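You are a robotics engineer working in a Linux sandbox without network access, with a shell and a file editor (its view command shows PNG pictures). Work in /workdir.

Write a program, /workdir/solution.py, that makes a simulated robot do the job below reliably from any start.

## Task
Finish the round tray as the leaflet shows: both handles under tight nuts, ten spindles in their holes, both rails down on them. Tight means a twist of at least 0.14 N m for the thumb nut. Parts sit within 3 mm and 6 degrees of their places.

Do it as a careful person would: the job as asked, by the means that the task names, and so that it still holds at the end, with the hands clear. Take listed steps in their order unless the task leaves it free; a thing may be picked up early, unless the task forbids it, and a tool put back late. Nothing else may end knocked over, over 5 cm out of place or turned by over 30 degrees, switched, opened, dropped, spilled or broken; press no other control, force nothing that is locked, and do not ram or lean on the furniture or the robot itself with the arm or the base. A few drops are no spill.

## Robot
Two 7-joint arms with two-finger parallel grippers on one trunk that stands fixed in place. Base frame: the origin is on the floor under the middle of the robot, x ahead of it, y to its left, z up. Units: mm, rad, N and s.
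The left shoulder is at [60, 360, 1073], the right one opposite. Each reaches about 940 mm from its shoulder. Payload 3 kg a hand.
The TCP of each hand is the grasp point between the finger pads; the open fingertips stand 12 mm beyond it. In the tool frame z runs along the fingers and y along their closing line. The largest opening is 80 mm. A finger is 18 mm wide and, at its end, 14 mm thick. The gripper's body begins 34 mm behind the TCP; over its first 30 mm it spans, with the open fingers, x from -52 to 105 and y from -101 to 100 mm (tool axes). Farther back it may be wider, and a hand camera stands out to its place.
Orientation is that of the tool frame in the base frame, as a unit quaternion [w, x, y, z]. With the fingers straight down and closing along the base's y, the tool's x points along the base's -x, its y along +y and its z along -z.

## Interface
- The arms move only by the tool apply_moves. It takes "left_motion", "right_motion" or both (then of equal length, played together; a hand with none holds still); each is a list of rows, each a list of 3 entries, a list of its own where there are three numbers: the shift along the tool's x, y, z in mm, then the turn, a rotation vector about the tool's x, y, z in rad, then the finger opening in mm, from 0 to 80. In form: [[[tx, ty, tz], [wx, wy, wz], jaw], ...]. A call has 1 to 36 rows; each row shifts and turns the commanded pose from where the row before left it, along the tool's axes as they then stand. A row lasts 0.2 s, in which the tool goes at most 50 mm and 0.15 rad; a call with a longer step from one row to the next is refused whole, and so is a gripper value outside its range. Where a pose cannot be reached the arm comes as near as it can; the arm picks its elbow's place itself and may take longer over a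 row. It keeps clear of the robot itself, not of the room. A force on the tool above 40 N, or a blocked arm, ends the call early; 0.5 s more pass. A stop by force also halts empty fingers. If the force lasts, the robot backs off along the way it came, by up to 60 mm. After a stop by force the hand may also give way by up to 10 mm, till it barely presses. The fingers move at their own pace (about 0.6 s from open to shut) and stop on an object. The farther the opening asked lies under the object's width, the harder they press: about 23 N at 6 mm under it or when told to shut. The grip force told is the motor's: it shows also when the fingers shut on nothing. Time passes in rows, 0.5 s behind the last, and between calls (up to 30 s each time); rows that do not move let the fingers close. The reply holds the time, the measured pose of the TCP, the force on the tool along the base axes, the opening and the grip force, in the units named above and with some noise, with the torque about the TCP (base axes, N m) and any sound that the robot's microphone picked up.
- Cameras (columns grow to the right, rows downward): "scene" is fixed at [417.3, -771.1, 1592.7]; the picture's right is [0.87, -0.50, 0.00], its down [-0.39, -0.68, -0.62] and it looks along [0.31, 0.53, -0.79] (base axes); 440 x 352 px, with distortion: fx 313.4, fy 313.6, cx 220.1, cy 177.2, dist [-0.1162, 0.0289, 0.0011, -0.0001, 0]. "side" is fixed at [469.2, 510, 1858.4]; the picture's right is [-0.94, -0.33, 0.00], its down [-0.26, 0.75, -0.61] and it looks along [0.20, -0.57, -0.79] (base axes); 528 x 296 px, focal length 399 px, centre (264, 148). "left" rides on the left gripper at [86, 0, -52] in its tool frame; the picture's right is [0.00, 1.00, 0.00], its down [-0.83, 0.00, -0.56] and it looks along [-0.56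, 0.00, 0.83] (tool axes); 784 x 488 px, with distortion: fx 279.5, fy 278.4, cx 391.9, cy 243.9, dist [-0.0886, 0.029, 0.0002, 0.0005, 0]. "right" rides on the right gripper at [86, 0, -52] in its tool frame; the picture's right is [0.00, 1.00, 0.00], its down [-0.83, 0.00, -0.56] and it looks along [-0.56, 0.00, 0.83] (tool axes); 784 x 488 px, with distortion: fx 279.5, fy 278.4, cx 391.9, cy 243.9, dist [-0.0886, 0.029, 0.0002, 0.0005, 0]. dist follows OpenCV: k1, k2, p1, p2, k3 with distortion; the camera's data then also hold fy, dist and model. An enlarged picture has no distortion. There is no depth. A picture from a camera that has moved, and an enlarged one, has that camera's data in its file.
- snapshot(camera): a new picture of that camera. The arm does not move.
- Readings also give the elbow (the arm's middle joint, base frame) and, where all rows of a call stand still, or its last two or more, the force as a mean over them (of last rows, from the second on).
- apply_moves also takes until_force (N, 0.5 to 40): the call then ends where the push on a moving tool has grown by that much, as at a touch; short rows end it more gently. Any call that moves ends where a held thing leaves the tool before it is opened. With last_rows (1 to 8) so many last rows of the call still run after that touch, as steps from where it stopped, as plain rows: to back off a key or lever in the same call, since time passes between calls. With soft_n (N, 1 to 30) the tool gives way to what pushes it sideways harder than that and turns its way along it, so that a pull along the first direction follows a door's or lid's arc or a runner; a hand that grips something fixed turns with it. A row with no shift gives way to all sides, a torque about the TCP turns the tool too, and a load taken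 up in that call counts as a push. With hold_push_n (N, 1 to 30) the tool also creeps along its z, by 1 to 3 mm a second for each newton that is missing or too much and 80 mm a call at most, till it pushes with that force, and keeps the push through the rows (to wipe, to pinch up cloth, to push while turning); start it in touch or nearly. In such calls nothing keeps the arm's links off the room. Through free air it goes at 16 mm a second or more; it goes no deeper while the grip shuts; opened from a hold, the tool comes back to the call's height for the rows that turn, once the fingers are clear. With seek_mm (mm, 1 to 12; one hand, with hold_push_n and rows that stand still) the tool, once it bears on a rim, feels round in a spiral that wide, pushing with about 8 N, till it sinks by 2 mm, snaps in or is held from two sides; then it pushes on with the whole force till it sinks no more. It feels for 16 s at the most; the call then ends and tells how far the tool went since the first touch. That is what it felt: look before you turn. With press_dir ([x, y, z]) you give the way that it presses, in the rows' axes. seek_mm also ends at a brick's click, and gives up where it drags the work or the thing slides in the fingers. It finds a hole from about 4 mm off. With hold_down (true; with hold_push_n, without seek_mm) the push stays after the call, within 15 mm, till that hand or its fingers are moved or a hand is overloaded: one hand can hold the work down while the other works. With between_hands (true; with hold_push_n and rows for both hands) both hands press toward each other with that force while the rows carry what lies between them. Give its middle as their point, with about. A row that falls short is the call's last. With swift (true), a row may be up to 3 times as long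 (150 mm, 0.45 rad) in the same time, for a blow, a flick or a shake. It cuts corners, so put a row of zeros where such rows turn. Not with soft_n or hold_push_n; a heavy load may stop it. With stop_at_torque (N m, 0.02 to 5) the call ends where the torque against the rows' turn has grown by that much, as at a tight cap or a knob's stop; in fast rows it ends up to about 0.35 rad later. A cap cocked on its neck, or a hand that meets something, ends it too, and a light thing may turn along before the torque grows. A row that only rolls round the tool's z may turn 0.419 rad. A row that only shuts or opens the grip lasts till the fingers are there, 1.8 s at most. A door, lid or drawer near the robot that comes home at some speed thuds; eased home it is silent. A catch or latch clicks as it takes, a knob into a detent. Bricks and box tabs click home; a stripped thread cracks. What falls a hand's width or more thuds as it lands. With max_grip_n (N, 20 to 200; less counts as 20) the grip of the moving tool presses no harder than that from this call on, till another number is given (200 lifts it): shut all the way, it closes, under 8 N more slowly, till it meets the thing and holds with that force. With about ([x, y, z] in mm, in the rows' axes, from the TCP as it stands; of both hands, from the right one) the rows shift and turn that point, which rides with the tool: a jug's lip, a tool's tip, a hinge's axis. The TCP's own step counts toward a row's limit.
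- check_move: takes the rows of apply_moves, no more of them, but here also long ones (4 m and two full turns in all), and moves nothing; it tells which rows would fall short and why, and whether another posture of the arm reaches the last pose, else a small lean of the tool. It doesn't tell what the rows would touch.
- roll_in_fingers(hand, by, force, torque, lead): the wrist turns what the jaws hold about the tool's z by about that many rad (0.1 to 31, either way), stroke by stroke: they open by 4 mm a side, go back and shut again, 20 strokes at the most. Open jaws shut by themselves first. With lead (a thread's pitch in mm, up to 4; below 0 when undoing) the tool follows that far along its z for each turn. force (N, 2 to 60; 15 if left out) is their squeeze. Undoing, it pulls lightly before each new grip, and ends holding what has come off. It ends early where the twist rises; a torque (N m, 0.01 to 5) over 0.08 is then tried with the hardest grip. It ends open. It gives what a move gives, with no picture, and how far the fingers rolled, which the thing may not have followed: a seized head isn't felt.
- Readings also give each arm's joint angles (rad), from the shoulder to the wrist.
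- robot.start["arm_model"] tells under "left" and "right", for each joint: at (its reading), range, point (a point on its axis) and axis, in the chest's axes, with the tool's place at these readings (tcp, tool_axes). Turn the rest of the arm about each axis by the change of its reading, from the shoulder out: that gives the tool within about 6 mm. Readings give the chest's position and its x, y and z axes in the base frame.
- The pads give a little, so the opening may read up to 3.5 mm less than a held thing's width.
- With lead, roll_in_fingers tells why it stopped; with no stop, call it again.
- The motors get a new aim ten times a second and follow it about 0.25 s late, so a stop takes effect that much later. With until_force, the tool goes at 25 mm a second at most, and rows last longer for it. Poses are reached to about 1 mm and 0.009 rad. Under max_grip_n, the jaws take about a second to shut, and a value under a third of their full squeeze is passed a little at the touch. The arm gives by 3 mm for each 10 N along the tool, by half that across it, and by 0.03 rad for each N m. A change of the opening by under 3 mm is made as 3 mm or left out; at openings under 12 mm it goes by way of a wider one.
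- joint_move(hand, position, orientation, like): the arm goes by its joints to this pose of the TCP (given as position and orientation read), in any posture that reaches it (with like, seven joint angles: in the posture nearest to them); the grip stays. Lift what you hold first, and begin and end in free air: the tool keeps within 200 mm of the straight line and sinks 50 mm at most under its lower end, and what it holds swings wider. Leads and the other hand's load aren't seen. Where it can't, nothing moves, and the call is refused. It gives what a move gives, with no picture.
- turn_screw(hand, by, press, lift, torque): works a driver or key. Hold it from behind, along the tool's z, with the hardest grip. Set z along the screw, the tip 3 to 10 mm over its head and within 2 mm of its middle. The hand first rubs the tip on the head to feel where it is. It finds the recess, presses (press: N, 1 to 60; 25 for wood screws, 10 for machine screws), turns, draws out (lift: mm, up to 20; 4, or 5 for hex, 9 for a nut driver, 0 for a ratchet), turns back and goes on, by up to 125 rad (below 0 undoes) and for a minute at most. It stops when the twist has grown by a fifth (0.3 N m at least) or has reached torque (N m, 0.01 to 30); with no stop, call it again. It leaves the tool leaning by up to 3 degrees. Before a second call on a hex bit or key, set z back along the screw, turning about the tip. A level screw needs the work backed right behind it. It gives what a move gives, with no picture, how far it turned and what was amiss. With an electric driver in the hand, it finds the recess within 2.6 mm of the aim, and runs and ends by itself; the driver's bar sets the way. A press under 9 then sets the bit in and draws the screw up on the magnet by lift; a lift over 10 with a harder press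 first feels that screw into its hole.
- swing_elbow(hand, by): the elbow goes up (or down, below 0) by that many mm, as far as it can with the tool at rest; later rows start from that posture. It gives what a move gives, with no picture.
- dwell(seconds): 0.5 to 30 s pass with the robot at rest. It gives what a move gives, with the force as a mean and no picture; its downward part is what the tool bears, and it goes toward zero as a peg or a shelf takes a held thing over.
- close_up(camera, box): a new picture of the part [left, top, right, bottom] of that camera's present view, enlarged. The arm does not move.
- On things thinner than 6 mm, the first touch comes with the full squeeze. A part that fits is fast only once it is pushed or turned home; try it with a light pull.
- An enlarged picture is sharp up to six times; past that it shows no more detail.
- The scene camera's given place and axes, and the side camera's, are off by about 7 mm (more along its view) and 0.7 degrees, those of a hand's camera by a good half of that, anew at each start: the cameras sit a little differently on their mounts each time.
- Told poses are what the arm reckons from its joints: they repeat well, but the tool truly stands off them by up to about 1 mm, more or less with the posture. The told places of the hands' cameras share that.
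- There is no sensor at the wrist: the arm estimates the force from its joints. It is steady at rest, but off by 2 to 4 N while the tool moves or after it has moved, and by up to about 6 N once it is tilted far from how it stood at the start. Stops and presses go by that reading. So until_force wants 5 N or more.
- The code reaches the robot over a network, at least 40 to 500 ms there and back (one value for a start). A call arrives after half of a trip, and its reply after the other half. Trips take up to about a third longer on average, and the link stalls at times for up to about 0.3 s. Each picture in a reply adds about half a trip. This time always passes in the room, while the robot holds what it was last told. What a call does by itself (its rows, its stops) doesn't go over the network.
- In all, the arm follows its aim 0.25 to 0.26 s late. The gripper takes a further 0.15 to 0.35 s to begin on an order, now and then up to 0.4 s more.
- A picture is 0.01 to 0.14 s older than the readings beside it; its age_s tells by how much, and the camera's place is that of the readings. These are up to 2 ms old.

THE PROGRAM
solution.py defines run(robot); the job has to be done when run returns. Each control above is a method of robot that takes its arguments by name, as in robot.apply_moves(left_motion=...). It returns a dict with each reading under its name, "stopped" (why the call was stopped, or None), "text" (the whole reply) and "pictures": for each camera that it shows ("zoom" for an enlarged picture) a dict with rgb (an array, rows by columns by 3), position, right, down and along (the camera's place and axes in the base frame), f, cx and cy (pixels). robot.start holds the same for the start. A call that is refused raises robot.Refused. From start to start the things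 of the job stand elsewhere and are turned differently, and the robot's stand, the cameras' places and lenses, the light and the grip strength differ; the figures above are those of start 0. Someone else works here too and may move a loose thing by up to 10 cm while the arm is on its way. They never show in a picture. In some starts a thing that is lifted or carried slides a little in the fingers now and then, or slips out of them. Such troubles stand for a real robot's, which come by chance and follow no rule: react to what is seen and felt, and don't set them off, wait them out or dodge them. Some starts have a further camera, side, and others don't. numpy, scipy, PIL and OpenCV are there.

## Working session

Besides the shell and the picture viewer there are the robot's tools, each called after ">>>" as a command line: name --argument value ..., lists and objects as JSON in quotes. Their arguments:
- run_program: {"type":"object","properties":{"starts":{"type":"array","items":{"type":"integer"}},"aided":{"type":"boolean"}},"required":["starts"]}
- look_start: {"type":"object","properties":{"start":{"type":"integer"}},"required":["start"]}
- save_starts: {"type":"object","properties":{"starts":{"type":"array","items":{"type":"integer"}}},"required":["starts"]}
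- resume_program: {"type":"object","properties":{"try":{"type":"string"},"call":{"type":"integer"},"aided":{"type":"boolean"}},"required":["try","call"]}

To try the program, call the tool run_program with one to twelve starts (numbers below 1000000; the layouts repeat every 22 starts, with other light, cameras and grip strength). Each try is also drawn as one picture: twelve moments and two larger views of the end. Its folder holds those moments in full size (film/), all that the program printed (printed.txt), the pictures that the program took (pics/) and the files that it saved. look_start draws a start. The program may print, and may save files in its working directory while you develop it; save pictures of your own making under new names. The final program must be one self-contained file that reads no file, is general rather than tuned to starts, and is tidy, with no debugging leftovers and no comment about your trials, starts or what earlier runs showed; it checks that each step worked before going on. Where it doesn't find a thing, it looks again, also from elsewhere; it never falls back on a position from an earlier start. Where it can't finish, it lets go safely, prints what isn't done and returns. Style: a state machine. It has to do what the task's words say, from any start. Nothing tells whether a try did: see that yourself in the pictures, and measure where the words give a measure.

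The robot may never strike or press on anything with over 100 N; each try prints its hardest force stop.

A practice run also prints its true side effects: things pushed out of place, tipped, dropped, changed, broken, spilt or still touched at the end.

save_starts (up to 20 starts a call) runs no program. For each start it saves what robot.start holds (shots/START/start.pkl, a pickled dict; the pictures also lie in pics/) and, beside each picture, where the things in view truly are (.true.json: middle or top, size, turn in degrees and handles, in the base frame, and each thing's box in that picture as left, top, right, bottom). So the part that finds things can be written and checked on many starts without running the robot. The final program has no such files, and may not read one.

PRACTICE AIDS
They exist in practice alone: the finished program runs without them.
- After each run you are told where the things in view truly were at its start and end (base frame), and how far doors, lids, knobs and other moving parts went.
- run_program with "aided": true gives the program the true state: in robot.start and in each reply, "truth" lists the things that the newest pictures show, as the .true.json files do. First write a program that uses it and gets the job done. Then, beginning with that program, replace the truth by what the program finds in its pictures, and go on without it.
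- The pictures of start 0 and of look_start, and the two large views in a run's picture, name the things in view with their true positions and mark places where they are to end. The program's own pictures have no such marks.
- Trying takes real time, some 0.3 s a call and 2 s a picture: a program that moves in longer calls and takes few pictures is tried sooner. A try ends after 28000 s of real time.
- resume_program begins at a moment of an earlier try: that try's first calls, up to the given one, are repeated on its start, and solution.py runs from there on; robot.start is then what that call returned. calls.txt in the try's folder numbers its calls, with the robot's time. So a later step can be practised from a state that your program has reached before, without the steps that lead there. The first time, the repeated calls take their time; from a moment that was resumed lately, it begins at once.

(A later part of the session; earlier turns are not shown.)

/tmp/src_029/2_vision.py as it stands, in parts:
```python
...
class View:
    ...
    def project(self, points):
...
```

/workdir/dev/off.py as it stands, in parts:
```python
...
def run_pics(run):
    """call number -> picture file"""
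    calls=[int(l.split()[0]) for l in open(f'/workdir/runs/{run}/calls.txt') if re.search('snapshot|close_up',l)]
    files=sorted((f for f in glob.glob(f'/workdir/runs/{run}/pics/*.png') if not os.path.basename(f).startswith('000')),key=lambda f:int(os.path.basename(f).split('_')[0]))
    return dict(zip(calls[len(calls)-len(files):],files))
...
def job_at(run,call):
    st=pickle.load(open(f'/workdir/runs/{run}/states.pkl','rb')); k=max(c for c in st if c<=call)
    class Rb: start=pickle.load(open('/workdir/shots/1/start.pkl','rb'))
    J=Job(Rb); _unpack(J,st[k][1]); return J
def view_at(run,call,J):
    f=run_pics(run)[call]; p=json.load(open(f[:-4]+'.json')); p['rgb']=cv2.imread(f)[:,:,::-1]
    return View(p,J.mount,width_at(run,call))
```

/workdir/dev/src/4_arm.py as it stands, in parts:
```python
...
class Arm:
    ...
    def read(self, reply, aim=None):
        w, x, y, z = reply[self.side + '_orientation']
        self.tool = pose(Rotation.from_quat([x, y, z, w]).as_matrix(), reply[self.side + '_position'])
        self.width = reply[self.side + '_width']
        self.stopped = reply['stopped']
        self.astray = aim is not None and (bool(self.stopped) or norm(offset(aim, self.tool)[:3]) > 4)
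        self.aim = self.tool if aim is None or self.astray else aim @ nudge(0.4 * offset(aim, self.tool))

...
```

>>> run_program --starts '[37,38,39,40,41,42,43,44]'

```text
start 37: the program ran to its end; ended at 1764 s after 897 calls; force stops 0; side effects: none; picture: runs/037_start37/film.png
truly, at the start (base frame, mm): rose tray board middle [765.0, -274.0, 747.0], turned -91.0 degrees; spindle middle [870.0, 100.0, 758.0], turned -90.0 degrees; spindle middle [870.0, 35.0, 758.0], turned -90.0 degrees; spindle middle [870.0, -30.0, 758.0], turned -90.0 degrees; spindle middle [815.0, 100.0, 758.0], turned -90.0 degrees; spindle middle [815.0, 35.0, 758.0], turned -90.0 degrees; spindle middle [815.0, -30.0, 758.0], turned -90.0 degrees; spindle middle [760.0, 100.0, 758.0], turned -90.0 degrees; spindle middle [760.0, 35.0, 758.0], turned -90.0 degrees; spindle middle [760.0, -30.0, 758.0], turned -90.0 degrees; spindle middle [705.0, 100.0, 758.0], turned -90.0 degrees; curved rail middle [765.0, -501.0, 736.0], turned 1.0 degrees; bow handle middle [767.0, -609.0, 748.0], turned -89.0 degrees; curved rail middle [766.0, -553.0, 736.0], turned 1.0 degrees; bow handle middle [768.0, -654.0, 748.0], turned -89.0 degrees; thumb nut middle [652.0, 110.0, 739.0], turned 0.0 degrees
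truly, at the end (base frame, mm): rose tray board middle [748.0, -272.0, 747.0], turned -91.0 degrees; spindle middle [882.0, -321.0, 777.0], turned -30.0 degrees; spindle middle [891.0, -273.0, 777.0], turned -16.0 degrees; spindle middle [858.0, -180.0, 777.0], turned -106.0 degrees; spindle middle [883.0, -224.0, 777.0], turned -45.0 degrees; spindle middle [638.0, -362.0, 777.0], turned -15.0 degrees; spindle middle [615.0, -222.0, 777.0], turned -105.0 degrees; spindle middle [640.0, -178.0, 777.0], turned -106.0 degrees; spindle middle [857.0, -364.0, 777.0], turned -30.0 degrees; spindle middle [613.0, -319.0, 777.0], turned -118.0 degrees; spindle middle [605.0, -270.0, 777.0], turned -119.0 degrees; curved rail middle [873.0, -272.0, 801.0], turned -90.0 degrees; bow handle middle [750.0, -150.0, 779.0], turned 89.0 degrees; curved rail middle [624.0, -270.0, 801.0], turned 89.0 degrees; bow handle middle [748.0, -394.0, 779.0], turned -91.0 degrees; thumb nut middle [805.0, -394.0, 773.0], turned -46.0 degrees
The tray is finished.

start 38: the program ran to its end; ended at 1897 s after 880 calls; force stops 0; side effects: gt spindle4 on the floor; gt spindle5 on the floor; gt spindle9 on the floor; picture: runs/037_start38/film.png
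truly, at the start (base frame, mm): rose tray board middle [751.0, -280.0, 747.0], turned -90.0 degrees; spindle middle [870.0, 100.0, 758.0], turned -90.0 degrees; spindle middle [870.0, 35.0, 758.0], turned -90.0 degrees; spindle middle [870.0, -30.0, 758.0], turned -90.0 degrees; spindle middle [815.0, 100.0, 758.0], turned -90.0 degrees; spindle middle [815.0, 35.0, 758.0], turned -90.0 degrees; spindle middle [815.0, -30.0, 758.0], turned -90.0 degrees; spindle middle [760.0, 100.0, 758.0], turned -90.0 degrees; spindle middle [760.0, 35.0, 758.0], turned -90.0 degrees; spindle middle [760.0, -30.0, 758.0], turned -90.0 degrees; spindle middle [705.0, 100.0, 758.0], turned -90.0 degrees; curved rail middle [767.0, -499.0, 736.0], turned -1.0 degrees; bow handle middle [766.0, -607.0, 748.0], turned -91.0 degrees; curved rail middle [767.0, -551.0, 736.0], turned -1.0 degrees; bow handle middle [765.0, -652.0, 748.0], turned -91.0 degrees; thumb nut middle [652.0, 110.0, 739.0], turned 0.0 degrees
truly, at the end (base frame, mm): rose tray board middle [746.0, -292.0, 747.0], turned -89.0 degrees; spindle middle [881.0, -339.0, 777.0], turned 139.0 degrees; spindle middle [889.0, -291.0, 777.0], turned 166.0 degrees; spindle middle [854.0, -199.0, 777.0], turned -101.0 degrees; spindle middle [880.0, -242.0, 777.0], turned -165.0 degrees; spindle middle [707.0, -228.0, 8.0], turned 87.0 degrees; spindle middle [762.0, -222.0, 8.0], turned -111.0 degrees; spindle middle [171.0, -64.0, 54.0], turned -81.0 degrees; spindle middle [857.0, -383.0, 777.0], turned -13.0 degrees; spindle middle [725.0, -269.0, 768.0], turned -32.0 degrees; spindle middle [116.0, -431.0, 8.0], turned -87.0 degrees; curved rail middle [870.0, -291.0, 801.0], turned -89.0 degrees; bow handle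 middle [745.0, -171.0, 779.0], turned 90.0 degrees; curved rail middle [736.0, -279.0, 779.0], turned -97.0 degrees; bow handle middle [748.0, -414.0, 779.0], turned -89.0 degrees; thumb nut middle [805.0, -414.0, 773.0], turned -42.0 degrees
Not done: near rail.

start 39: the program ran to its end; ended at 1930 s after 939 calls; force stops 0; side effects: none; picture: runs/037_start39/film.png
truly, at the start (base frame, mm): rose tray board middle [745.0, -253.0, 747.0], turned -91.0 degrees; spindle middle [870.0, 100.0, 758.0], turned -90.0 degrees; spindle middle [870.0, 35.0, 758.0], turned -90.0 degrees; spindle middle [870.0, -30.0, 758.0], turned -90.0 degrees; spindle middle [815.0, 100.0, 758.0], turned -90.0 degrees; spindle middle [815.0, 35.0, 758.0], turned -90.0 degrees; spindle middle [815.0, -30.0, 758.0], turned -90.0 degrees; spindle middle [760.0, 100.0, 758.0], turned -90.0 degrees; spindle middle [760.0, 35.0, 758.0], turned -90.0 degrees; spindle middle [760.0, -30.0, 758.0], turned -90.0 degrees; spindle middle [705.0, 100.0, 758.0], turned -90.0 degrees; curved rail middle [766.0, -501.0, 736.0], turned -3.0 degrees; bow handle middle [760.0, -609.0, 748.0], turned -93.0 degrees; curved rail middle [763.0, -553.0, 736.0], turned -3.0 degrees; bow handle middle [758.0, -654.0, 748.0], turned -93.0 degrees; thumb nut middle [652.0, 110.0, 739.0], turned 0.0 degrees
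truly, at the end (base frame, mm): rose tray board middle [722.0, -241.0, 747.0], turned -95.0 degrees; spindle middle [851.0, -301.0, 777.0], turned -35.0 degrees; spindle middle [865.0, -253.0, 777.0], turned -20.0 degrees; spindle middle [839.0, -159.0, 777.0], turned -111.0 degrees; spindle middle [860.0, -203.0, 777.0], turned -51.0 degrees; spindle middle [584.0, -278.0, 777.0], turned -21.0 degrees; spindle middle [592.0, -181.0, 777.0], turned -110.0 degrees; spindle middle [620.0, -140.0, 777.0], turned -110.0 degrees; spindle middle [823.0, -342.0, 777.0], turned -36.0 degrees; spindle middle [579.0, -229.0, 777.0], turned -110.0 degrees; spindle middle [647.0, -51.0, 740.0], turned -72.0 degrees; curved rail middle [846.0, -251.0, 801.0], turned -95.0 degrees; bow handle middle [732.0, -120.0, 779.0], turned 85.0 degrees; curved rail middle [763.0, -553.0, 736.0], turned -3.0 degrees; bow handle middle [712.0, -362.0, 779.0], turned -95.0 degrees; thumb nut middle [769.0, -367.0, 773.0], turned -43.0 degrees
Not done: near spindle 5, near rail.

start 40: the program ran to its end; ended at 1121 s after 466 calls; force stops 0; side effects: none; picture: runs/037_start40/film.png
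truly, at the start (base frame, mm): rose tray board middle [777.0, -262.0, 747.0], turned -90.0 degrees; spindle middle [867.0, 111.0, 758.0], turned -86.0 degrees; spindle middle [872.0, 46.0, 758.0], turned -86.0 degrees; spindle middle [877.0, -19.0, 758.0], turned -86.0 degrees; spindle middle [812.0, 107.0, 758.0], turned -86.0 degrees; spindle middle [817.0, 42.0, 758.0], turned -86.0 degrees; spindle middle [822.0, -23.0, 758.0], turned -86.0 degrees; spindle middle [757.0, 103.0, 758.0], turned -86.0 degrees; spindle middle [762.0, 38.0, 758.0], turned -86.0 degrees; spindle middle [767.0, -27.0, 758.0], turned -86.0 degrees; spindle middle [702.0, 98.0, 758.0], turned -86.0 degrees; curved rail middle [746.0, -510.0, 736.0], turned -7.0 degrees; bow handle middle [734.0, -617.0, 748.0], turned -97.0 degrees; curved rail middle [740.0, -562.0, 736.0], turned -7.0 degrees; bow handle middle [728.0, -662.0, 748.0], turned -97.0 degrees; thumb nut middle [649.0, 104.0, 739.0], turned 4.0 degrees
truly, at the end (base frame, mm): rose tray board middle [682.0, -271.0, 747.0], turned -93.0 degrees; spindle middle [867.0, 111.0, 758.0], turned -86.0 degrees; spindle middle [872.0, 46.0, 758.0], turned -86.0 degrees; spindle middle [877.0, -19.0, 758.0], turned -86.0 degrees; spindle middle [812.0, 107.0, 758.0], turned -86.0 degrees; spindle middle [817.0, 42.0, 758.0], turned -86.0 degrees; spindle middle [822.0, -23.0, 758.0], turned -86.0 degrees; spindle middle [757.0, 103.0, 758.0], turned -86.0 degrees; spindle middle [762.0, 38.0, 758.0], turned -86.0 degrees; spindle middle [767.0, -27.0, 758.0], turned -86.0 degrees; spindle middle [702.0, 98.0, 758.0], turned -86.0 degrees; curved rail middle [746.0, -510.0, 736.0], turned -7.0 degrees; bow handle middle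 [687.0, -150.0, 779.0], turned 87.0 degrees; curved rail middle [740.0, -562.0, 736.0], turned -7.0 degrees; bow handle middle [677.0, -392.0, 779.0], turned -92.0 degrees; thumb nut middle [745.0, -151.0, 773.0], turned -35.0 degrees
Not done: far right nut, far spindle 1, far spindle 2, far spindle 3, far spindle 4, far spindle 5, far rail, near spindle 1, near spindle 2, near spindle 3, near spindle 4, near spindle 5, near rail.

start 41: the program ran to its end; ended at 1599 s after 701 calls; force stops 0; side effects: none; picture: runs/037_start41/film.png
truly, at the start (base frame, mm): rose tray board middle [765.0, -265.0, 747.0], turned -90.0 degrees; spindle middle [866.0, 118.0, 758.0], turned -83.0 degrees; spindle middle [874.0, 54.0, 758.0], turned -83.0 degrees; spindle middle [883.0, -11.0, 758.0], turned -83.0 degrees; spindle middle [811.0, 111.0, 758.0], turned -83.0 degrees; spindle middle [820.0, 47.0, 758.0], turned -83.0 degrees; spindle middle [828.0, -18.0, 758.0], turned -83.0 degrees; spindle middle [757.0, 104.0, 758.0], turned -83.0 degrees; spindle middle [765.0, 40.0, 758.0], turned -83.0 degrees; spindle middle [774.0, -25.0, 758.0], turned -83.0 degrees; spindle middle [702.0, 97.0, 758.0], turned -83.0 degrees; curved rail middle [792.0, -496.0, 736.0], turned -1.0 degrees; bow handle middle [791.0, -604.0, 748.0], turned -91.0 degrees; curved rail middle [792.0, -548.0, 736.0], turned -1.0 degrees; bow handle middle [791.0, -649.0, 748.0], turned -91.0 degrees; thumb nut middle [648.0, 100.0, 739.0], turned 7.0 degrees
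truly, at the end (base frame, mm): rose tray board middle [752.0, -271.0, 747.0], turned -92.0 degrees; spindle middle [884.0, -324.0, 777.0], turned 177.0 degrees; spindle middle [894.0, -275.0, 777.0], turned 155.0 degrees; spindle middle [864.0, -182.0, 777.0], turned -40.0 degrees; spindle middle [887.0, -226.0, 777.0], turned -48.0 degrees; spindle middle [703.0, 46.0, 758.0], turned -84.0 degrees; spindle middle [710.0, -18.0, 758.0], turned -83.0 degrees; spindle middle [641.0, 104.0, 758.0], turned -84.0 degrees; spindle middle [858.0, -366.0, 777.0], turned -17.0 degrees; spindle middle [655.0, -24.0, 758.0], turned -83.0 degrees; spindle middle [586.0, 98.0, 758.0], turned -84.0 degrees; curved rail middle [876.0, -275.0, 801.0], turned -92.0 degrees; bow handle middle [756.0, -149.0, 779.0], turned 88.0 degrees; curved rail middle [792.0, -548.0, 736.0], turned -1.0 degrees; bow handle middle [748.0, -392.0, 779.0], turned -92.0 degrees; thumb nut middle [806.0, -394.0, 773.0], turned -33.0 degrees
Not done: near spindle 1, near spindle 2, near spindle 3, near spindle 4, near spindle 5, near rail.

start 42: the program ran to its end; ended at 1619 s after 861 calls; force stops 0; side effects: none; picture: runs/037_start42/film.png
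truly, at the start (base frame, mm): rose tray board middle [765.0, -265.0, 747.0], turned -90.0 degrees; spindle middle [874.0, 97.0, 758.0], turned -95.0 degrees; spindle middle [868.0, 32.0, 758.0], turned -95.0 degrees; spindle middle [861.0, -33.0, 758.0], turned -95.0 degrees; spindle middle [819.0, 102.0, 758.0], turned -95.0 degrees; spindle middle [813.0, 37.0, 758.0], turned -95.0 degrees; spindle middle [807.0, -28.0, 758.0], turned -95.0 degrees; spindle middle [764.0, 107.0, 758.0], turned -95.0 degrees; spindle middle [758.0, 42.0, 758.0], turned -95.0 degrees; spindle middle [752.0, -22.0, 758.0], turned -95.0 degrees; spindle middle [709.0, 112.0, 758.0], turned -95.0 degrees; curved rail middle [792.0, -497.0, 736.0], turned -4.0 degrees; bow handle middle [786.0, -605.0, 748.0], turned -94.0 degrees; curved rail middle [789.0, -549.0, 736.0], turned -4.0 degrees; bow handle middle [783.0, -650.0, 748.0], turned -94.0 degrees; thumb nut middle [658.0, 127.0, 739.0], turned -5.0 degrees
truly, at the end (base frame, mm): rose tray board middle [747.0, -255.0, 747.0], turned -91.0 degrees; spindle middle [880.0, -307.0, 777.0], turned 143.0 degrees; spindle middle [890.0, -258.0, 777.0], turned 143.0 degrees; spindle middle [859.0, -165.0, 777.0], turned -111.0 degrees; spindle middle [883.0, -209.0, 777.0], turned 144.0 degrees; spindle middle [636.0, -344.0, 777.0], turned -47.0 degrees; spindle middle [614.0, -203.0, 777.0], turned -129.0 degrees; spindle middle [640.0, -161.0, 777.0], turned -112.0 degrees; spindle middle [854.0, -349.0, 777.0], turned -45.0 degrees; spindle middle [612.0, -301.0, 777.0], turned -126.0 degrees; spindle middle [604.0, -252.0, 777.0], turned -112.0 degrees; curved rail middle [872.0, -257.0, 801.0], turned -91.0 degrees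; bow handle middle [750.0, -134.0, 779.0], turned 89.0 degrees; curved rail middle [623.0, -252.0, 801.0], turned 89.0 degrees; bow handle middle [745.0, -377.0, 779.0], turned -91.0 degrees; thumb nut middle [803.0, -378.0, 773.0], turned -35.0 degrees
The tray is finished.

start 43: the program ran to its end; ended at 361 s after 135 calls; force stops 0; side effects: none; picture: runs/037_start43/film.png
truly, at the start (base frame, mm): rose tray board middle [766.0, -266.0, 747.0], turned -89.0 degrees; spindle middle [866.0, 103.0, 758.0], turned -87.0 degrees; spindle middle [869.0, 38.0, 758.0], turned -87.0 degrees; spindle middle [872.0, -27.0, 758.0], turned -87.0 degrees; spindle middle [811.0, 100.0, 758.0], turned -87.0 degrees; spindle middle [814.0, 35.0, 758.0], turned -87.0 degrees; spindle middle [817.0, -30.0, 758.0], turned -87.0 degrees; spindle middle [756.0, 97.0, 758.0], turned -87.0 degrees; spindle middle [759.0, 33.0, 758.0], turned -87.0 degrees; spindle middle [762.0, -32.0, 758.0], turned -87.0 degrees; spindle middle [701.0, 95.0, 758.0], turned -87.0 degrees; curved rail middle [751.0, -500.0, 736.0], turned 1.0 degrees; bow handle middle [752.0, -608.0, 748.0], turned -89.0 degrees; curved rail middle [751.0, -552.0, 736.0], turned 1.0 degrees; bow handle middle [752.0, -653.0, 748.0], turned -89.0 degrees; thumb nut middle [648.0, 102.0, 739.0], turned 3.0 degrees
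truly, at the end (base frame, mm): rose tray board middle [766.0, -266.0, 747.0], turned -89.0 degrees; spindle middle [866.0, 103.0, 758.0], turned -87.0 degrees; spindle middle [869.0, 38.0, 758.0], turned -87.0 degrees; spindle middle [872.0, -27.0, 758.0], turned -87.0 degrees; spindle middle [811.0, 100.0, 758.0], turned -87.0 degrees; spindle middle [814.0, 35.0, 758.0], turned -87.0 degrees; spindle middle [817.0, -30.0, 758.0], turned -87.0 degrees; spindle middle [756.0, 97.0, 758.0], turned -87.0 degrees; spindle middle [759.0, 33.0, 758.0], turned -87.0 degrees; spindle middle [762.0, -32.0, 758.0], turned -87.0 degrees; spindle middle [701.0, 95.0, 758.0], turned -87.0 degrees; curved rail middle [751.0, -500.0, 736.0], turned 1.0 degrees; bow handle middle [763.0, -145.0, 779.0], turned 91.0 degrees; curved rail middle [753.0, -539.0, 736.0], turned 3.0 degrees; bow handle middle [756.0, -566.0, 737.0], turned 89.0 degrees; thumb nut middle [648.0, 102.0, 739.0], turned 3.0 degrees
Not done: right handle, near left nut, near right nut, far left nut, far right nut, far spindle 1, far spindle 2, far spindle 3, far spindle 4, far spindle 5, far rail, near spindle 1, near spindle 2, near spindle 3, near spindle 4, near spindle 5, near rail.

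start 44: the program ran to its end; ended at 1709 s after 828 calls; force stops 0; side effects: none; picture: runs/037_start44/film.png
truly, at the start (base frame, mm): rose tray board middle [757.0, -256.0, 747.0], turned -87.0 degrees; spindle middle [872.0, 112.0, 758.0], turned -89.0 degrees; spindle middle [874.0, 47.0, 758.0], turned -89.0 degrees; spindle middle [875.0, -18.0, 758.0], turned -89.0 degrees; spindle middle [817.0, 111.0, 758.0], turned -89.0 degrees; spindle middle [819.0, 46.0, 758.0], turned -89.0 degrees; spindle middle [820.0, -19.0, 758.0], turned -89.0 degrees; spindle middle [762.0, 109.0, 758.0], turned -89.0 degrees; spindle middle [764.0, 44.0, 758.0], turned -89.0 degrees; spindle middle [765.0, -21.0, 758.0], turned -89.0 degrees; spindle middle [707.0, 108.0, 758.0], turned -89.0 degrees; curved rail middle [760.0, -493.0, 736.0], turned 4.0 degrees; bow handle middle [767.0, -600.0, 748.0], turned -86.0 degrees; curved rail middle [764.0, -545.0, 736.0], turned 4.0 degrees; bow handle middle [770.0, -645.0, 748.0], turned -86.0 degrees; thumb nut middle [654.0, 117.0, 739.0], turned 1.0 degrees
truly, at the end (base frame, mm): rose tray board middle [745.0, -261.0, 747.0], turned -90.0 degrees; spindle middle [879.0, -310.0, 777.0], turned 151.0 degrees; spindle middle [888.0, -261.0, 777.0], turned -14.0 degrees; spindle middle [854.0, -169.0, 777.0], turned -103.0 degrees; spindle middle [879.0, -212.0, 777.0], turned -45.0 degrees; spindle middle [636.0, -353.0, 777.0], turned -27.0 degrees; spindle middle [610.0, -213.0, 777.0], turned -104.0 degrees; spindle middle [635.0, -169.0, 777.0], turned -105.0 degrees; spindle middle [854.0, -353.0, 777.0], turned -29.0 degrees; spindle middle [611.0, -310.0, 777.0], turned -102.0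 degrees; spindle middle [602.0, -261.0, 777.0], turned -120.0 degrees; curved rail middle [869.0, -261.0, 801.0], turned -90.0 degrees; bow handle middle [745.0, -140.0, 779.0], turned 90.0 degrees; curved rail middle [621.0, -261.0, 801.0], turned 90.0 degrees; bow handle middle [745.0, -382.0, 779.0], turned -90.0 degrees; thumb nut middle [803.0, -383.0, 773.0], turned -37.0 degrees
The tray is finished.
```

```bash
cd /workdir; cat dev/st.sh dev/lg.sh; for s in 38 39 40 41 43; do echo "--- $s"; grep -a '^==' runs/037_start$s/debug.txt | grep -av CHOOSE | awk '{printf "%s@%s ", $2, $4} END {print ""}' | tail -c 900; done
```

```text
#!/bin/bash
# st.sh run : compact state sequence
grep '^==' /workdir/runs/$1/debug.txt | grep -v CHOOSE | awk '{n=$2; sub("SLIDE_","SL",n); sub("RUN_DOWN","RD",n); sub("TIGHTEN","TI",n); sub("SEARCH","SE",n); sub("CHECK","CK",n); sub("PLACE","PL",n); sub("PICK","PK",n); if(n=="LIFT") next; printf "%s%s ", n,$4}'; echo
#!/bin/bash
# lg.sh run from to : the log between two call numbers
awk -v a=$2 -v b=$3 '/^ +#[0-9]+/{n=substr($1,2)+0} /^==/{n=$4+0} n>=a && n<=b' /workdir/runs/$1/debug.txt | grep -vE 'snapshot|close_up' | sed -E 's/ +/ /g; s/\[ /[/g; s/ \]/]/g; s/-0\. /0 /g; s/-0\.\]/0]/g; s/0\. /0 /g; s/0\.\]/0]/g; s/ q6 [0-9.]+//; s/apply //; s/stopped in row/row/; s/\(right hand\)//' | cut -c1-${4:-150}
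--- 38
@42 PLACE@43 CHECK@54 PICK@57 LIFT@65 PLACE@66 CHECK@77 PICK@80 LIFT@88 PLACE@89 CHECK@103 RUN_DOWN@106 RUN_DOWN@133 TIGHTEN@137 PICK@174 LIFT@182 PLACE@183 CHECK@197 RUN_DOWN@200 RUN_DOWN@227 TIGHTEN@231 SLIDE_TRAY@268 PICK@290 LIFT@297 PLACE@298 CHECK@312 RUN_DOWN@315 RUN_DOWN@342 TIGHTEN@346 PICK@383 LIFT@391 PLACE@392 CHECK@406 RUN_DOWN@409 RUN_DOWN@436 TIGHTEN@440 PICK@477 SLIDE_HOLDER@485 LIFT@488 PLACE@489 CHECK@503 SEARCH@506 PICK@515 LIFT@523 PLACE@524 CHECK@538 PICK@541 LIFT@549 PLACE@550 CHECK@564 PICK@567 LIFT@575 PLACE@576 CHECK@598 PICK@601 LIFT@609 PLACE@610 CHECK@624 PICK@627 LIFT@635 PLACE@636 CHECK@647 SLIDE_TRAY@650 PICK@688 LIFT@695 PLACE@696 CHECK@710 PICK@713 LIFT@721 PLACE@722 CHECK@736 PICK@739 LIFT@747 PLACE@748 CHECK@762 PICK@765 LIFT@773 PLACE@774 CHECK@788 PICK@791 SLIDE_HOLDER@799 LIFT@801 PLACE@802 CHECK@816 PICK@819 LIFT@827 PLACE@828 SEARCH@838 LEAVE@879 
--- 39
LACE@66 CHECK@77 PICK@80 LIFT@88 PLACE@89 CHECK@103 RUN_DOWN@106 RUN_DOWN@133 TIGHTEN@137 PICK@174 LIFT@182 PLACE@183 CHECK@197 RUN_DOWN@200 RUN_DOWN@227 TIGHTEN@231 SLIDE_TRAY@260 PICK@282 LIFT@290 PLACE@291 CHECK@305 RUN_DOWN@308 RUN_DOWN@335 TIGHTEN@339 PICK@376 LIFT@384 PLACE@385 CHECK@399 RUN_DOWN@402 RUN_DOWN@429 TIGHTEN@433 PICK@470 SLIDE_HOLDER@478 LIFT@481 PLACE@482 CHECK@496 SEARCH@499 PICK@508 LIFT@515 PLACE@516 CHECK@530 PICK@533 LIFT@541 PLACE@542 CHECK@556 PICK@559 LIFT@567 PLACE@568 CHECK@666 PICK@686 LIFT@693 PLACE@694 CHECK@708 PICK@711 LIFT@719 PLACE@720 CHECK@731 SLIDE_TRAY@734 PICK@756 LIFT@763 PLACE@764 CHECK@778 PICK@781 LIFT@789 PLACE@790 CHECK@804 PICK@807 LIFT@815 PLACE@816 SEARCH@820 PICK@828 LIFT@835 PLACE@836 CHECK@850 PICK@853 SLIDE_HOLDER@861 LIFT@863 PLACE@864 CHECK@878 SEARCH@881 SEARCH@890 SEARCH@898 SEARCH@906 SEARCH@914 SEARCH@922 SEARCH@930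 LEAVE@938 
--- 40
PARK_LEFT@0 FIND_TRAY@1 CALIBRATE@5 SEARCH@19 PICK@35 LIFT@42 PLACE@43 CHECK@54 PICK@57 LIFT@65 PLACE@66 CHECK@77 PICK@80 LIFT@88 PLACE@89 SEARCH@92 PICK@100 LIFT@107 PLACE@108 CHECK@122 RUN_DOWN@125 RUN_DOWN@152 TIGHTEN@156 PICK@196 LIFT@204 PLACE@205 CHECK@219 RUN_DOWN@222 RUN_DOWN@249 TIGHTEN@253 SLIDE_TRAY@293 PICK@315 LIFT@322 PLACE@323 CHECK@337 RUN_DOWN@340 RUN_DOWN@367 TIGHTEN@371 SEARCH@408 SEARCH@417 SEARCH@425 SEARCH@433 SEARCH@441 SEARCH@449 SEARCH@457 LEAVE@465 
--- 41
PARK_LEFT@0 FIND_TRAY@1 CALIBRATE@5 SEARCH@19 PICK@35 LIFT@42 PLACE@43 CHECK@54 PICK@57 LIFT@65 PLACE@66 CHECK@77 PICK@80 LIFT@88 PLACE@89 CHECK@103 RUN_DOWN@106 RUN_DOWN@133 TIGHTEN@137 PICK@168 LIFT@176 SEARCH@179 PICK@188 LIFT@195 PLACE@196 CHECK@210 RUN_DOWN@213 RUN_DOWN@240 TIGHTEN@244 SLIDE_TRAY@273 PICK@295 LIFT@303 PLACE@304 CHECK@318 RUN_DOWN@321 RUN_DOWN@348 TIGHTEN@352 PICK@389 LIFT@397 PLACE@398 CHECK@412 RUN_DOWN@415 RUN_DOWN@442 TIGHTEN@446 PICK@483 SLIDE_HOLDER@491 LIFT@494 PLACE@495 CHECK@509 SEARCH@512 PICK@521 LIFT@529 PLACE@530 CHECK@544 PICK@547 LIFT@555 PLACE@556 CHECK@570 PICK@573 LIFT@581 PLACE@582 CHECK@596 PICK@599 LIFT@607 PLACE@608 CHECK@622 PICK@625 LIFT@633 PLACE@634 CHECK@651 SLIDE_TRAY@654 LEAVE@700 
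--- 43
PARK_LEFT@0 FIND_TRAY@1 CALIBRATE@5 SEARCH@19 PICK@35 LIFT@42 PLACE@43 CHECK@54 PICK@57 LIFT@65 PLACE@66 SEARCH@70 SEARCH@78 SEARCH@86 SEARCH@94 SEARCH@102 SEARCH@110 SEARCH@118 SEARCH@126 LEAVE@134 
```

View /workdir/runs/037_start38/film.png

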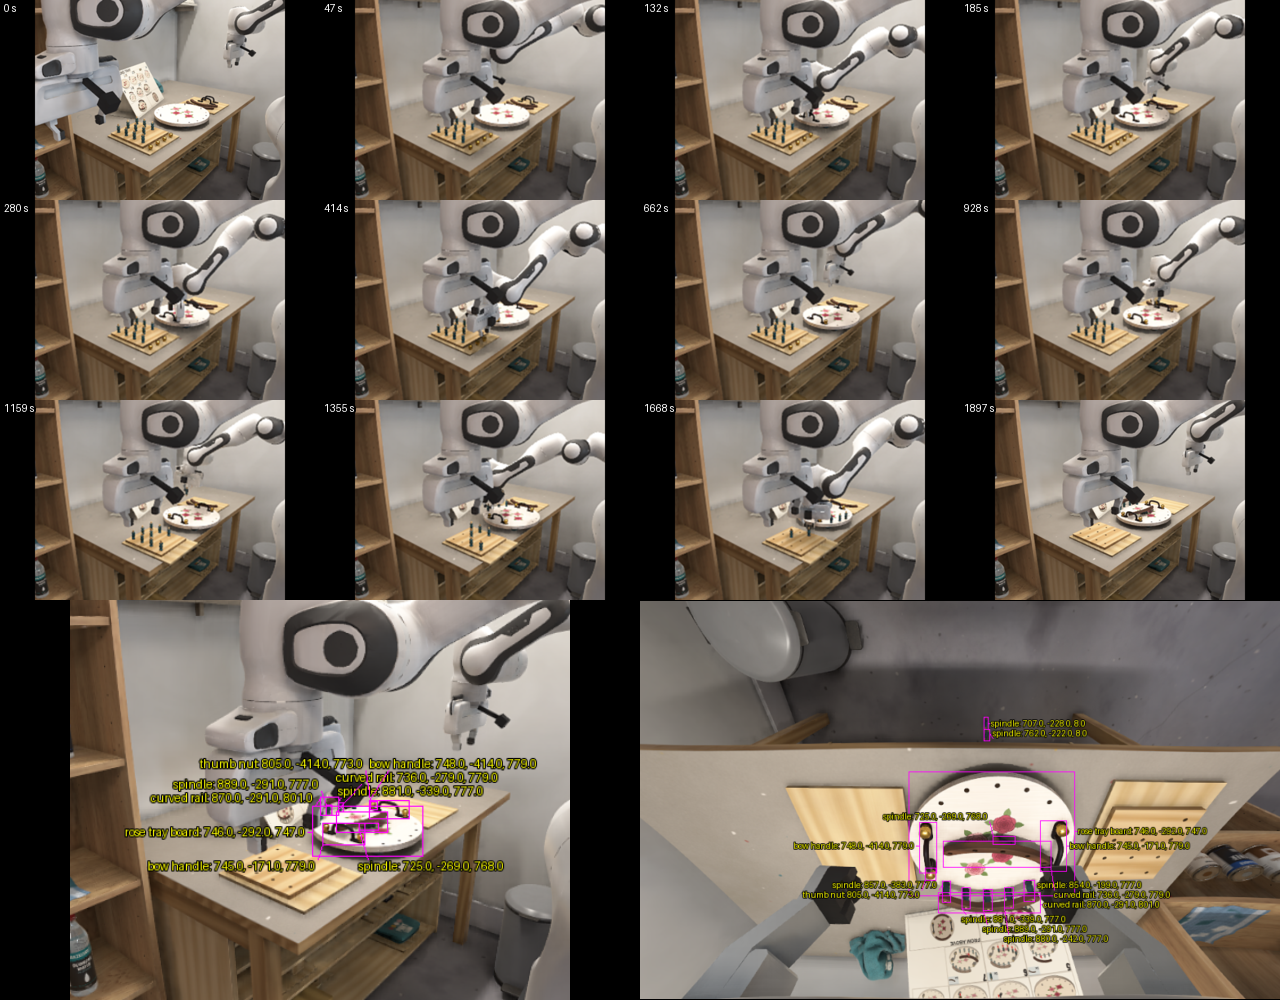

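```bash
cd /workdir && dev/lg.sh 037_start38 826 840 260; echo ======39; dev/lg.sh 037_start39 814 821 220; echo =====43; dev/lg.sh 037_start43 63 71 220; grep -a loose runs/037_start43/debug.txt | tail -2
```

```text
 #826 t1774 n8 [767.6 -534.2 744.2] y-0.02 [0 0] f [-0.7 1.2 -0.7] w 32.1 
 #827 t1776 n2 [767.7 -534.2 744.4] y-0.02 [0 0] f [-0.6 0.9 -0.6] w 20.1 g26 
== LIFT call 827 t1776 cpu63 near rail try1
 #828 t1778 n5 [767. -533.8 759.3] y-0.02 [0 0] f [-0.3 1.4 -1.5] w 20.1 g26 
== PLACE call 828 t1778 cpu63 near rail try1
 #829 t1780 n6 [766.8 -533.1 867.2] y-0.02 [0 0] f [-0.1 0.7 -1.4] w 20.1 g26 
 #830 t1784 n16 [594.3 -285.1 866.6] y1.55 [0 0] f [-0.6 0.1 -1.] w 20.1 g26 
 fit rail-held v1 r2.5 0.94 [593.9 -285.4 851.3] d [-0.7 0.3 0 0.1 0.1 0]
 fit tray v1 r4.0 0.95 [738.5 -288.1 760] d [0.1 -0.1 0.3 0 0 0]
 marks 0.96
 #832 t1788 n10 [596.1 -284.6 832.3] y1.55 [0 0] f [-1.3 1.2 -0.1] w 20.1 g26 
 fit rail-held v1 r2.5 0.98 [595.5 -285.2 816.8] d [0 -0.1 0 0 0 0.1]
 fit tray v1 r2.0 0.97 [738.3 -288.1 759.9] d [-0.2 -0.1 0.1 0 0 0]
 marks 0.97
 #834 t1790 n5 [596. -285.1 822.9] y1.55 [0 0] f [-1.4 1.1 0] w 20.1 g26 
 #835 t1793 n10 [596.2 -284.8 811.3] y1.55 [0 0] f [-0.2 0.5 0.2] w 20.1 g27 
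 #836 t1795 n18 [596.7 -284.8 808.3] y1.55 [0 -0.01] f [-0.3 -0.5 0.2] w 0.0 g20 STOP row 7 : the held thing left the tool; the commanded pose is now the measured one ['heard: thud, thud, thud, thud']
 #837 t1796 n2 [596.6 -284.6 808.2] y1.55 [0 -0.01] f [-0.4 -0.1 -0.3] w 0.0 g20 ['heard: thud, thud, thud, thud']
 #838 t1798 n2 [596.6 -284.6 808.1] y1.55 [0 -0.01] f [-0.1 -0.2 -0.5] w 32.0 
== SEARCH call 838 t1798 cpu64 near rail try1
 #839 t1800 n4 [596.7 -284.8 866.8] y1.55 [0 -0.01] f [-0.1 0.4 -0.7] w 32.0 
 #840 t1804 n17 [596.7 -284.7 949.5] y3.28 [0 -0.01] f [-0.8 1.5 -0.6] w 79.9 
======39
 #814 t1650 n8 [595.1 101.7 770.3] y2.09 [0 0] f [0.8 -0.7 0.4] w 28.1 
 #815 t1652 n2 [595.1 101.7 770.4] y2.09 [0 0] f [0.7 -0.8 0.4] w 15.1 g24 
== LIFT call 815 t1652 cpu57 near spindle 3 try1
 #816 t1653 n5 [594.8 101.7 785.4] y2.09 [0 0] f [0.3 -1.1 0.5] w 15.1 g24 
== PLACE call 816 t1653 cpu57 near spindle 3 try1
 #817 t1655 n5 [595.8 101.8 867.3] y2.09 [0 0] f [-0.2 -0.2 0.4] w 15.1 g25 
 #818 t1657 n15 [585.3 -93.5 866.7] y1.89 [0 0] f [-0.2 0.7 0.4] w 0.0 g18 STOP row 8 : the held thing left the tool; the commanded pose is now the measured one 
 #819 t1658 n2 [585.3 -93.5 866.7] y1.89 [0 0] f [0.2 -0.3 0.8] w 0.0 g18 
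 #820 t1660 n2 [585.3 -93.5 866.7] y1.89 [0 0] f [0 -0.3 0.7] w 28.1 
== SEARCH call 820 t1660 cpu57 near spindle 3 try1
 #821 t1664 n17 [585.2 -94.1 950.2] y3.61 [0 0] f [-1. -0.2 1.5] w 80.1 
=====43
 #63 t141 n3 [751.8 -652.9 774.6] y0.01 [0 0] f [-1.7 -0.3 1.3] w 25.6 
 #64 t143 n7 [751.8 -653.2 755.4] y0.01 [-0.01 0] f [-2.9 -2.5 0.7] w 25.6 
 #65 t144 n2 [751.8 -653.2 755.5] y0.01 [-0.01 0] f [-2.9 -2.4 1.] w 9.6 g35 
== LIFT call 65 t144 cpu20 right handle try1
 #66 t146 n5 [751.4 -653.3 770] y0.01 [-0.01 0] f [-2.1 -2. -1.1] w 9.6 g35 
== PLACE call 66 t146 cpu20 right handle try1
 #67 t148 n6 [751.3 -653.1 865.4] y0.01 [-0.01 0] f [-0.4 -1.5 -2.] w 9.6 g35 
 #68 t149 n12 [757.8 -556.1 866.2] y0.01 [-0.01 0] f [-0.5 -2.2 1.8] w 0.0 g27 STOP row 4 : the held thing left the tool; the commanded pose is now the measured one ['heard: thud']
 #69 t150 n2 [757.8 -556.1 866.1] y0.01 [-0.01 0] f [-0.8 -2.3 1.3] w 0.0 g27 
 #70 t152 n2 [757.8 -556.1 866.1] y0.01 [-0.01 0] f [-0.8 -2.4 1.3] w 25.9 
== SEARCH call 70 t152 cpu20 right handle try1
 #71 t156 n18 [757.4 -556.3 948.4] y-1.84 [0 0] f [-2.1 -2.1 1.1] w 80.0 
   loose n(649,103,728) s(867,102,757) n(655,-47,728) n(653,3,728) n(651,53,728) s(873,-28,757) s(760,33,757) s(812,100,757) s(815,35,757) s(818,-30,757) s(702,95,757) s(870,38,757) s(757,98,757) s(763,-33,757) r(751,-482,729) r(752,-520,729)
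   loose s(867,102,757) s(873,-28,757) s(818,-30,757) s(870,38,757) r(751,-482,729) r(752,-520,729) n(651,52,728) n(648,102,728) n(653,2,728) n(655,-47,729) s(760,32,758) s(757,97,758) s(815,35,758) s(812,100,758) s(763,-33,757) s(702,95,758)
```

```bash
cd /workdir && echo =====40; dev/lg.sh 037_start40 86 100 200; grep -a loose runs/037_start40/debug.txt | sed -n '1,3p;$p'; echo ====41; dev/lg.sh 037_start41 174 180 200;  dev/lg.sh 037_start41 634 680 170
```

```text
=====40
 #86 t194 n3 [661.5 -45.1 765.1] y0.00 [0 0] f [2.1 -0.1 -1.7] w 30.5 
 #87 t196 n7 [660.7 -44.8 745.5] y0.00 [0 0] f [2.1 -1.2 -0.4] w 30.5 
 #88 t198 n2 [660.9 -44.7 745.8] y-0.00 [-0.01 -0.01] f [1.8 -0.9 -0.1] w 18.9 g44 
== LIFT call 88 t198 cpu23 near left nut try1
 #89 t199 n5 [660.5 -44.9 760.4] y-0.00 [-0.01 -0.01] f [1.4 0 -1.8] w 18.9 g43 
== PLACE call 89 t199 cpu23 near left nut try1
 #90 t201 n6 [660.1 -44.9 866.3] y0.00 [0 0] f [1.6 -0.8 -1.5] w 0.0 g34 STOP row 6 : the held thing left the tool; the commanded pose is now the measured one 
 #91 t202 n2 [660.4 -44.9 866.4] y0.00 [0 0] f [1.8 -0.8 -1.7] w 0.0 g34 
 #92 t204 n2 [660.4 -44.9 866.4] y0.00 [0 0] f [1.8 -0.7 -1.7] w 31.1 
== SEARCH call 92 t204 cpu23 near left nut try1
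 #93 t207 n12 [659.7 -45.3 949.9] y-1.08 [0 0] f [1.1 -1. 0.9] w 79.9 
 #95 t212 n16 [660 -44.8 949.5] y0.48 [0 0] f [0.9 0.5 -0.5] w 79.9 
 #97 t216 n16 [660 -45. 949.6] y2.05 [0 0] f [2.1 -0.6 0.1] w 79.9 
 #99 t220 n16 [660.3 -44.6 950.2] y3.62 [0 0] f [1.8 -1.8 -0.2] w 79.9 
 fit tray v4 r3.0 1.00 [777.3 -261.7 760.1] d [-0.3 -0.3 0.4 0 0 -0.1]
 marks 1.00
 loose s(867,111,758) r(743,-544,729) r(749,-492,729) n(657,4,729) n(653,54,729) n(649,104,729) s(703,98,758) s(758,103,759) s(813,107,759) s(763,38,758) s(767,-27,759) s(817,42,758) s(877,-19,759) s(
== CHOOSE call 100 t220 cpu26 near left nut try1
== PICK call 100 t220 cpu26 near left nut try1
   loose n(653,55,729) n(657,5,729) n(660,-45,729) n(649,104,729) s(822,-23,758) s(817,42,759) s(812,107,759) s(758,103,758) s(877,-19,759) s(767,-27,758) s(703,99,758) s(872,46,759) s(867,111,758) s(763,38,758) h(734,-617,729) h(729,-662,729) r(743,-544,729) r(749,-492,729)
   loose s(867,111,758) r(743,-544,729) r(749,-492,729) n(657,4,729) n(653,54,729) n(649,104,729) s(703,98,758) s(758,103,759) s(813,107,759) s(763,38,758) s(767,-27,759) s(817,42,758) s(877,-19,759) s(822,-23,759) s(872,46,758)
   loose r(743,-544,729) r(749,-492,729) s(822,-23,758) s(813,107,758) s(758,103,758) s(867,111,758) s(817,42,758) s(877,-19,758) s(872,46,758) s(703,99,758) s(767,-27,758) s(763,38,758)
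   loose s(877,-19,758) s(872,46,758) s(822,-23,758) r(748,-492,729) r(743,-544,729) s(763,38,758) s(813,107,758) s(818,42,758) s(758,102,758) s(868,111,758) s(768,-27,758) s(703,98,758)
====41
 #174 t423 n3 [660.7 -0.4 765.9] y3.14 [0 0] f [0.2 -0.4 -0.2] w 31.2 
 #175 t426 n8 [660.4 -1.1 745.3] y3.14 [0 0] f [0.3 0.1 -0.2] w 31.2 
 #176 t427 n2 [660.4 -1.1 745.3] y3.14 [0 0] f [0.4 -0.1 -0.5] w 19.2 g38 
== LIFT call 176 t427 cpu28 near right nut try1
 #177 t429 n5 [661.1 -0.6 761.5] y3.14 [0 0] f [0.2 -0.5 2.6] w 0.0 g29 STOP row 5 : the held thing left the tool; the commanded pose is now the measured one 
 #178 t430 n2 [661.1 -0.6 761.5] y3.14 [0 0] f [0.6 -0.7 0] w 0.0 g29 
 #179 t432 n2 [661.1 -0.6 761.5] y3.14 [0 0] f [0.3 -0.3 -0.2] w 31.2 
== SEARCH call 179 t432 cpu28 near right nut try1
 #180 t434 n6 [660.6 -0.8 866.2] y3.14 [0 0] f [0.6 -0.5 0.7] w 31.2 
 #634 t1456 n5 [816.3 -481.4 758.7] y2.96 [0 0.01] f [1.4 1.2 0.7] w 20.0 g38 
== PLACE call 634 t1456 cpu51 far rail try1
 #635 t1458 n6 [816.6 -480.7 866.4] y2.96 [0 0.01] f [0.9 0.4 -0.4] w 20.0 g38 
 #636 t1462 n15 [821.2 -295. 866.7] y1.42 [0 -0.01] f [0.9 1.3 1.1] w 20.0 g38 
 fit rail-held v1 r2.5 0.94 [823. -270.6 850.5] d [0.4 -0.1 -0.2 0.1 0.1 -0.3]
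 fit tray v1 r4.0 0.97 [679.7 -272.8 759.7] d [0 -0.1 0.5 0 0 0]
 marks 0.97
 #638 t1466 n10 [821. -295. 832.2] y1.42 [0 0] f [1. 0.1 0.4] w 20.0 g38 
 fit rail-held v1 r2.5 0.96 [823.1 -270.7 816.3] d [0 0 -0.1 0.1 0.1 -0.1]
 fit tray v1 r2.0 0.93 [679.8 -272.7 759.7] d [0.1 0 0.6 0 0 0]
 marks 0.98
 #640 t1468 n5 [821.2 -294.8 824.4] y1.42 [0 0] f [1. -0.2 2.5] w 20.0 g38 
 #641 t1472 n11 [821.4 -295.1 815.8] y1.42 [0 0] f [1.1 -1.1 8.4] w 20.0 g38 
 fit rail-held v1 r2.5 0.90 [823.2 -271.2 801.] d [0.1 -0.6 1.1 3.7 -0.5 -0.5]
 #643 t1474 n5 [821.4 -295.3 819.8] y1.42 [0 0] f [-0.2 -0.6 -1.] w 20.0 g38 
 #644 t1476 n6 [820.6 -293.2 832.8] y1.43 [0 -0.07] f [-0.9 -0.1 -1.5] w 20.0 g38 
 fit rail-held v1 r2.5 0.93 [821.9 -270.6 816.] d [0.1 -0.1 -0.2 0.3 0.1 -0.2]
 fit tray v1 r2.0 0.95 [679.6 -272.8 759.6] d [-0.3 0 0.5 0 0 0]
 marks 0.94
 #646 t1478 n5 [820.5 -293.2 824.5] y1.43 [0 -0.07] f [0.6 0.1 -1.1] w 20.0 g38 
 #647 t1482 n11 [820.8 -293.4 812.8] y1.43 [0 -0.07] f [0.9 -0.7 -1.1] w 20.0 g38 
 #648 t1485 n18 [821. -293.3 810.5] y1.43 [0 -0.07] f [1.6 -1.2 -1.] w 20.0 g38 STOP row 13 : the force on the tool changed by as much as was asked; the commanded pose no
 fit rail-held v1 r2.5 0.93 [822.4 -270.6 793.5] d [0 0 -0.2 -0.1 0.1 0]
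 #650 t1487 n2 [819.9 -294.1 811.1] y1.43 [0 -0.07] f [2.2 -0.7 -0.3] w 20.0 g38 
 #651 t1488 n2 [819.9 -294.2 810] y1.43 [0 -0.07] f [1. -0.6 -0.6] w 32.0 
== CHECK call 651 t1488 cpu52 far rail try1
 #652 t1490 n4 [820.6 -294.5 830] y1.43 [0 -0.07] f [0.8 -0.5 -0.3] w 32.0 
 #653 t1492 n5 [820.5 -294. 855.] y1.43 [0 -0.07] f [0.9 0 -1.6] w 32.0 
 fit tray v1 r3.0 1.00 [679.9 -272.8 759.7] d [0.3 0 0.5 0 0 0]
 marks 1.00
 fit rail v1 r4.0 0.96 [822.7 -270.5 793.5] d [-0.1 0 -0.2 0 0.4 0.2]
== CHOOSE call 654 t1492 cpu52 far rail try0
== SLIDE_TRAY call 654 t1492 cpu52 near spindle 1 try0
 #655 t1494 n1 [820.5 -294. 866.6] y1.43 [0 -0.07] f [0.1 0.4 0.1] w 32.0 
 #656 t1498 n17 [678.1 -150.6 867.] y3.15 [0 0] f [0.3 -0.9 -0.4] w 25.6 
 fit handle v1 r4.0 0.99 [678.6 -151.7 759.6] d [0.7 -0.9 -0.1 0 0 -0.2]
 #658 t1502 n13 [678.7 -151.5 816.6] y3.15 [0 0] f [-1.6 0.1 1.3] w 25.6 
 fit handle v1 r4.0 0.98 [678.5 -151.7 759.6] d [-0.1 0 0 0 0 0]
 #660 t1504 n3 [679. -151.9 806.4] y3.15 [0 0] f [-0.5 -0.9 0.7] w 25.6 
 #661 t1506 n8 [678.2 -151.3 785.6] y3.15 [0 0] f [0.1 -0.1 0.9] w 25.6 
 #662 t1508 n2 [678.2 -151.2 785.7] y3.15 [0 0] f [-0.1 0.1 1.2] w 9.2 g38 
 #663 t1514 n28 [755.6 -150.3 785.6] y3.14 [0 0] f [-4. -0.8 1.] w 9.6 g38 
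 #664 t1516 n2 [755.1 -150.3 785.6] y3.14 [0 0] f [1.7 -0.2 0.8] w 9.6 g38 
 #665 t1517 n2 [755.1 -150.3 785.6] y3.14 [0 0] f [-0.4 -0.4 0.3] w 9.6 g38 
 #666 t1518 n2 [755. -150.4 785.8] y3.15 [0 0] f [-0.2 -0.5 0.5] w 26.4 
 #667 t1520 n4 [755.4 -150.8 815.6] y3.15 [0 0] f [1.3 0.2 -0.6] w 26.4 
 #668 t1522 n3 [755.2 -150.9 866.5] y3.15 [0 0] f [0.6 0.3 0.9] w 26.4 
 #669 t1524 n8 [757. -272.2 949.7] y3.27 [0 0] f [0.2 -0.1 0.6] w 80.0 
 #671 t1528 n16 [757.2 -271.9 950] y1.70 [0 0] f [1.1 0.7 -0.2] w 80.0 
 #673 t1533 n16 [756.7 -271.9 949.8] y0.13 [0 0] f [-1.4 0.4 0.5] w 80.0 
 #675 t1538 n16 [756.9 -271.8 949.7] y-1.44 [0 0] f [0.8 -0.6 -0.1] w 80.0 
 fit tray v4 r7.0 0.19 [738.1 -231.4 758.7] d [1.4 0.4 -0.5 0 0 -0.9]
 marks 0.15
 #677 t1541 n7 [666.7 -271.8 949.6] y-1.42 [0 0] f [-0.9 0 -0.4] w 80.0 
 #679 t1546 n16 [666.7 -271.6 949.7] y0.14 [0 0] f [-0.1 0.2 1.9] w 80.0 
```

```bash
cd /workdir && cat dev/off.py; ls runs/037_start40/pics | head -5; cat > /tmp/v1.py <<'E'
exec(open('/workdir/dev/off.py').read())
from PIL import Image
def crop(run,call,pt,half=70,J=None):
    v=view_at(run,call,J); p=v.project(np.array(pt,float)); x,y=int(p[0]),int(p[1])
    im=Image.fromarray(v.rgb.astype(np.uint8)).crop((x-half,y-half,x+half,y+half)).resize((320,320),Image.BICUBIC); return im
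rows=[]
for run,c0,pt,half in (('037_start39',820,(647,-51,740),60),('037_start40',92,(660,-45,735),180),('037_start43',70,(756,-566,737),110)):
    J=job_at(run,c0); calls=[c for c in run_pics(run) if c>c0][:4]
    rows.append(np.hstack([np.array(crop(run,c,pt,half,J)) for c in calls]))
Image.fromarray(np.vstack(rows)).save('/tmp/v1.png')
E
python3 /tmp/v1.py
```

```text
import pickle,time,glob,sys
for f in ('1_geometry','2_vision','3_parts'): exec(open(f'/workdir/dev/src/{f}.py').read())
np.set_printoptions(precision=2,suppress=True,linewidth=220)
def load(s):
    log,tr=pickle.load(open(f'/workdir/runs/022_start{s}/views.pkl','rb'))
    return [View(l[1],np.zeros(6),l[3]) for l in log],tr
def six(T): o=offset(np.eye(4),T); return np.r_[o[:3],np.degrees(o[3:])]
def draw(view,items,up=1):
    img=cv2.resize(view.rgb[:,:,::-1].astype(np.uint8),None,fx=up,fy=up,interpolation=cv2.INTER_CUBIC)
    for shape,where in items:
        p,n,t=outline(view,shape,where)
        for u,v in (view.project(carry(where,p))+.5)*up-.5: cv2.circle(img,(int(u*16),int(v*16)),14,(0,255,0),-1,cv2.LINE_AA,4)
    return img
for f in ('4_arm','5_job'): exec(open(f'/workdir/dev/src/{f}.py').read())
import json,re,os
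_d=open('/workdir/dev/debug.py').read(); exec(_d[_d.index('def _pack'):_d.index('RESUME = None')])
def run_pics(run):
    """call number -> picture file"""
    calls=[int(l.split()[0]) for l in open(f'/workdir/runs/{run}/calls.txt') if re.search('snapshot|close_up',l)]
    files=sorted((f for f in glob.glob(f'/workdir/runs/{run}/pics/*.png') if not os.path.basename(f).startswith('000')),key=lambda f:int(os.path.basename(f).split('_')[0]))
    return dict(zip(calls[len(calls)-len(files):],files))
def width_at(run,call):
    w=80
    for l in open(f'/workdir/runs/{run}/debug.txt'):
        m=re.match(r'\s+#(\d+) .* w ([\d.]+)',l)
        if m and int(m[1])<call: w=float(m[2])
    return w
def job_at(run,call):
    st=pickle.load(open(f'/workdir/runs/{run}/states.pkl','rb')); k=max(c for c in st if c<=call)
    class Rb: start=pickle.load(open('/workdir/shots/1/start.pkl','rb'))
    J=Job(Rb); _unpack(J,st[k][1]); return J
def view_at(run,call,J):
    f=run_pics(run)[call]; p=json.load(open(f[:-4]+'.json')); p['rgb']=cv2.imread(f)[:,:,::-1]
    return View(p,J.mount,width_at(run,call))
000_left.json
000_left.png
000_right.json
000_right.png
000_scene.json
```

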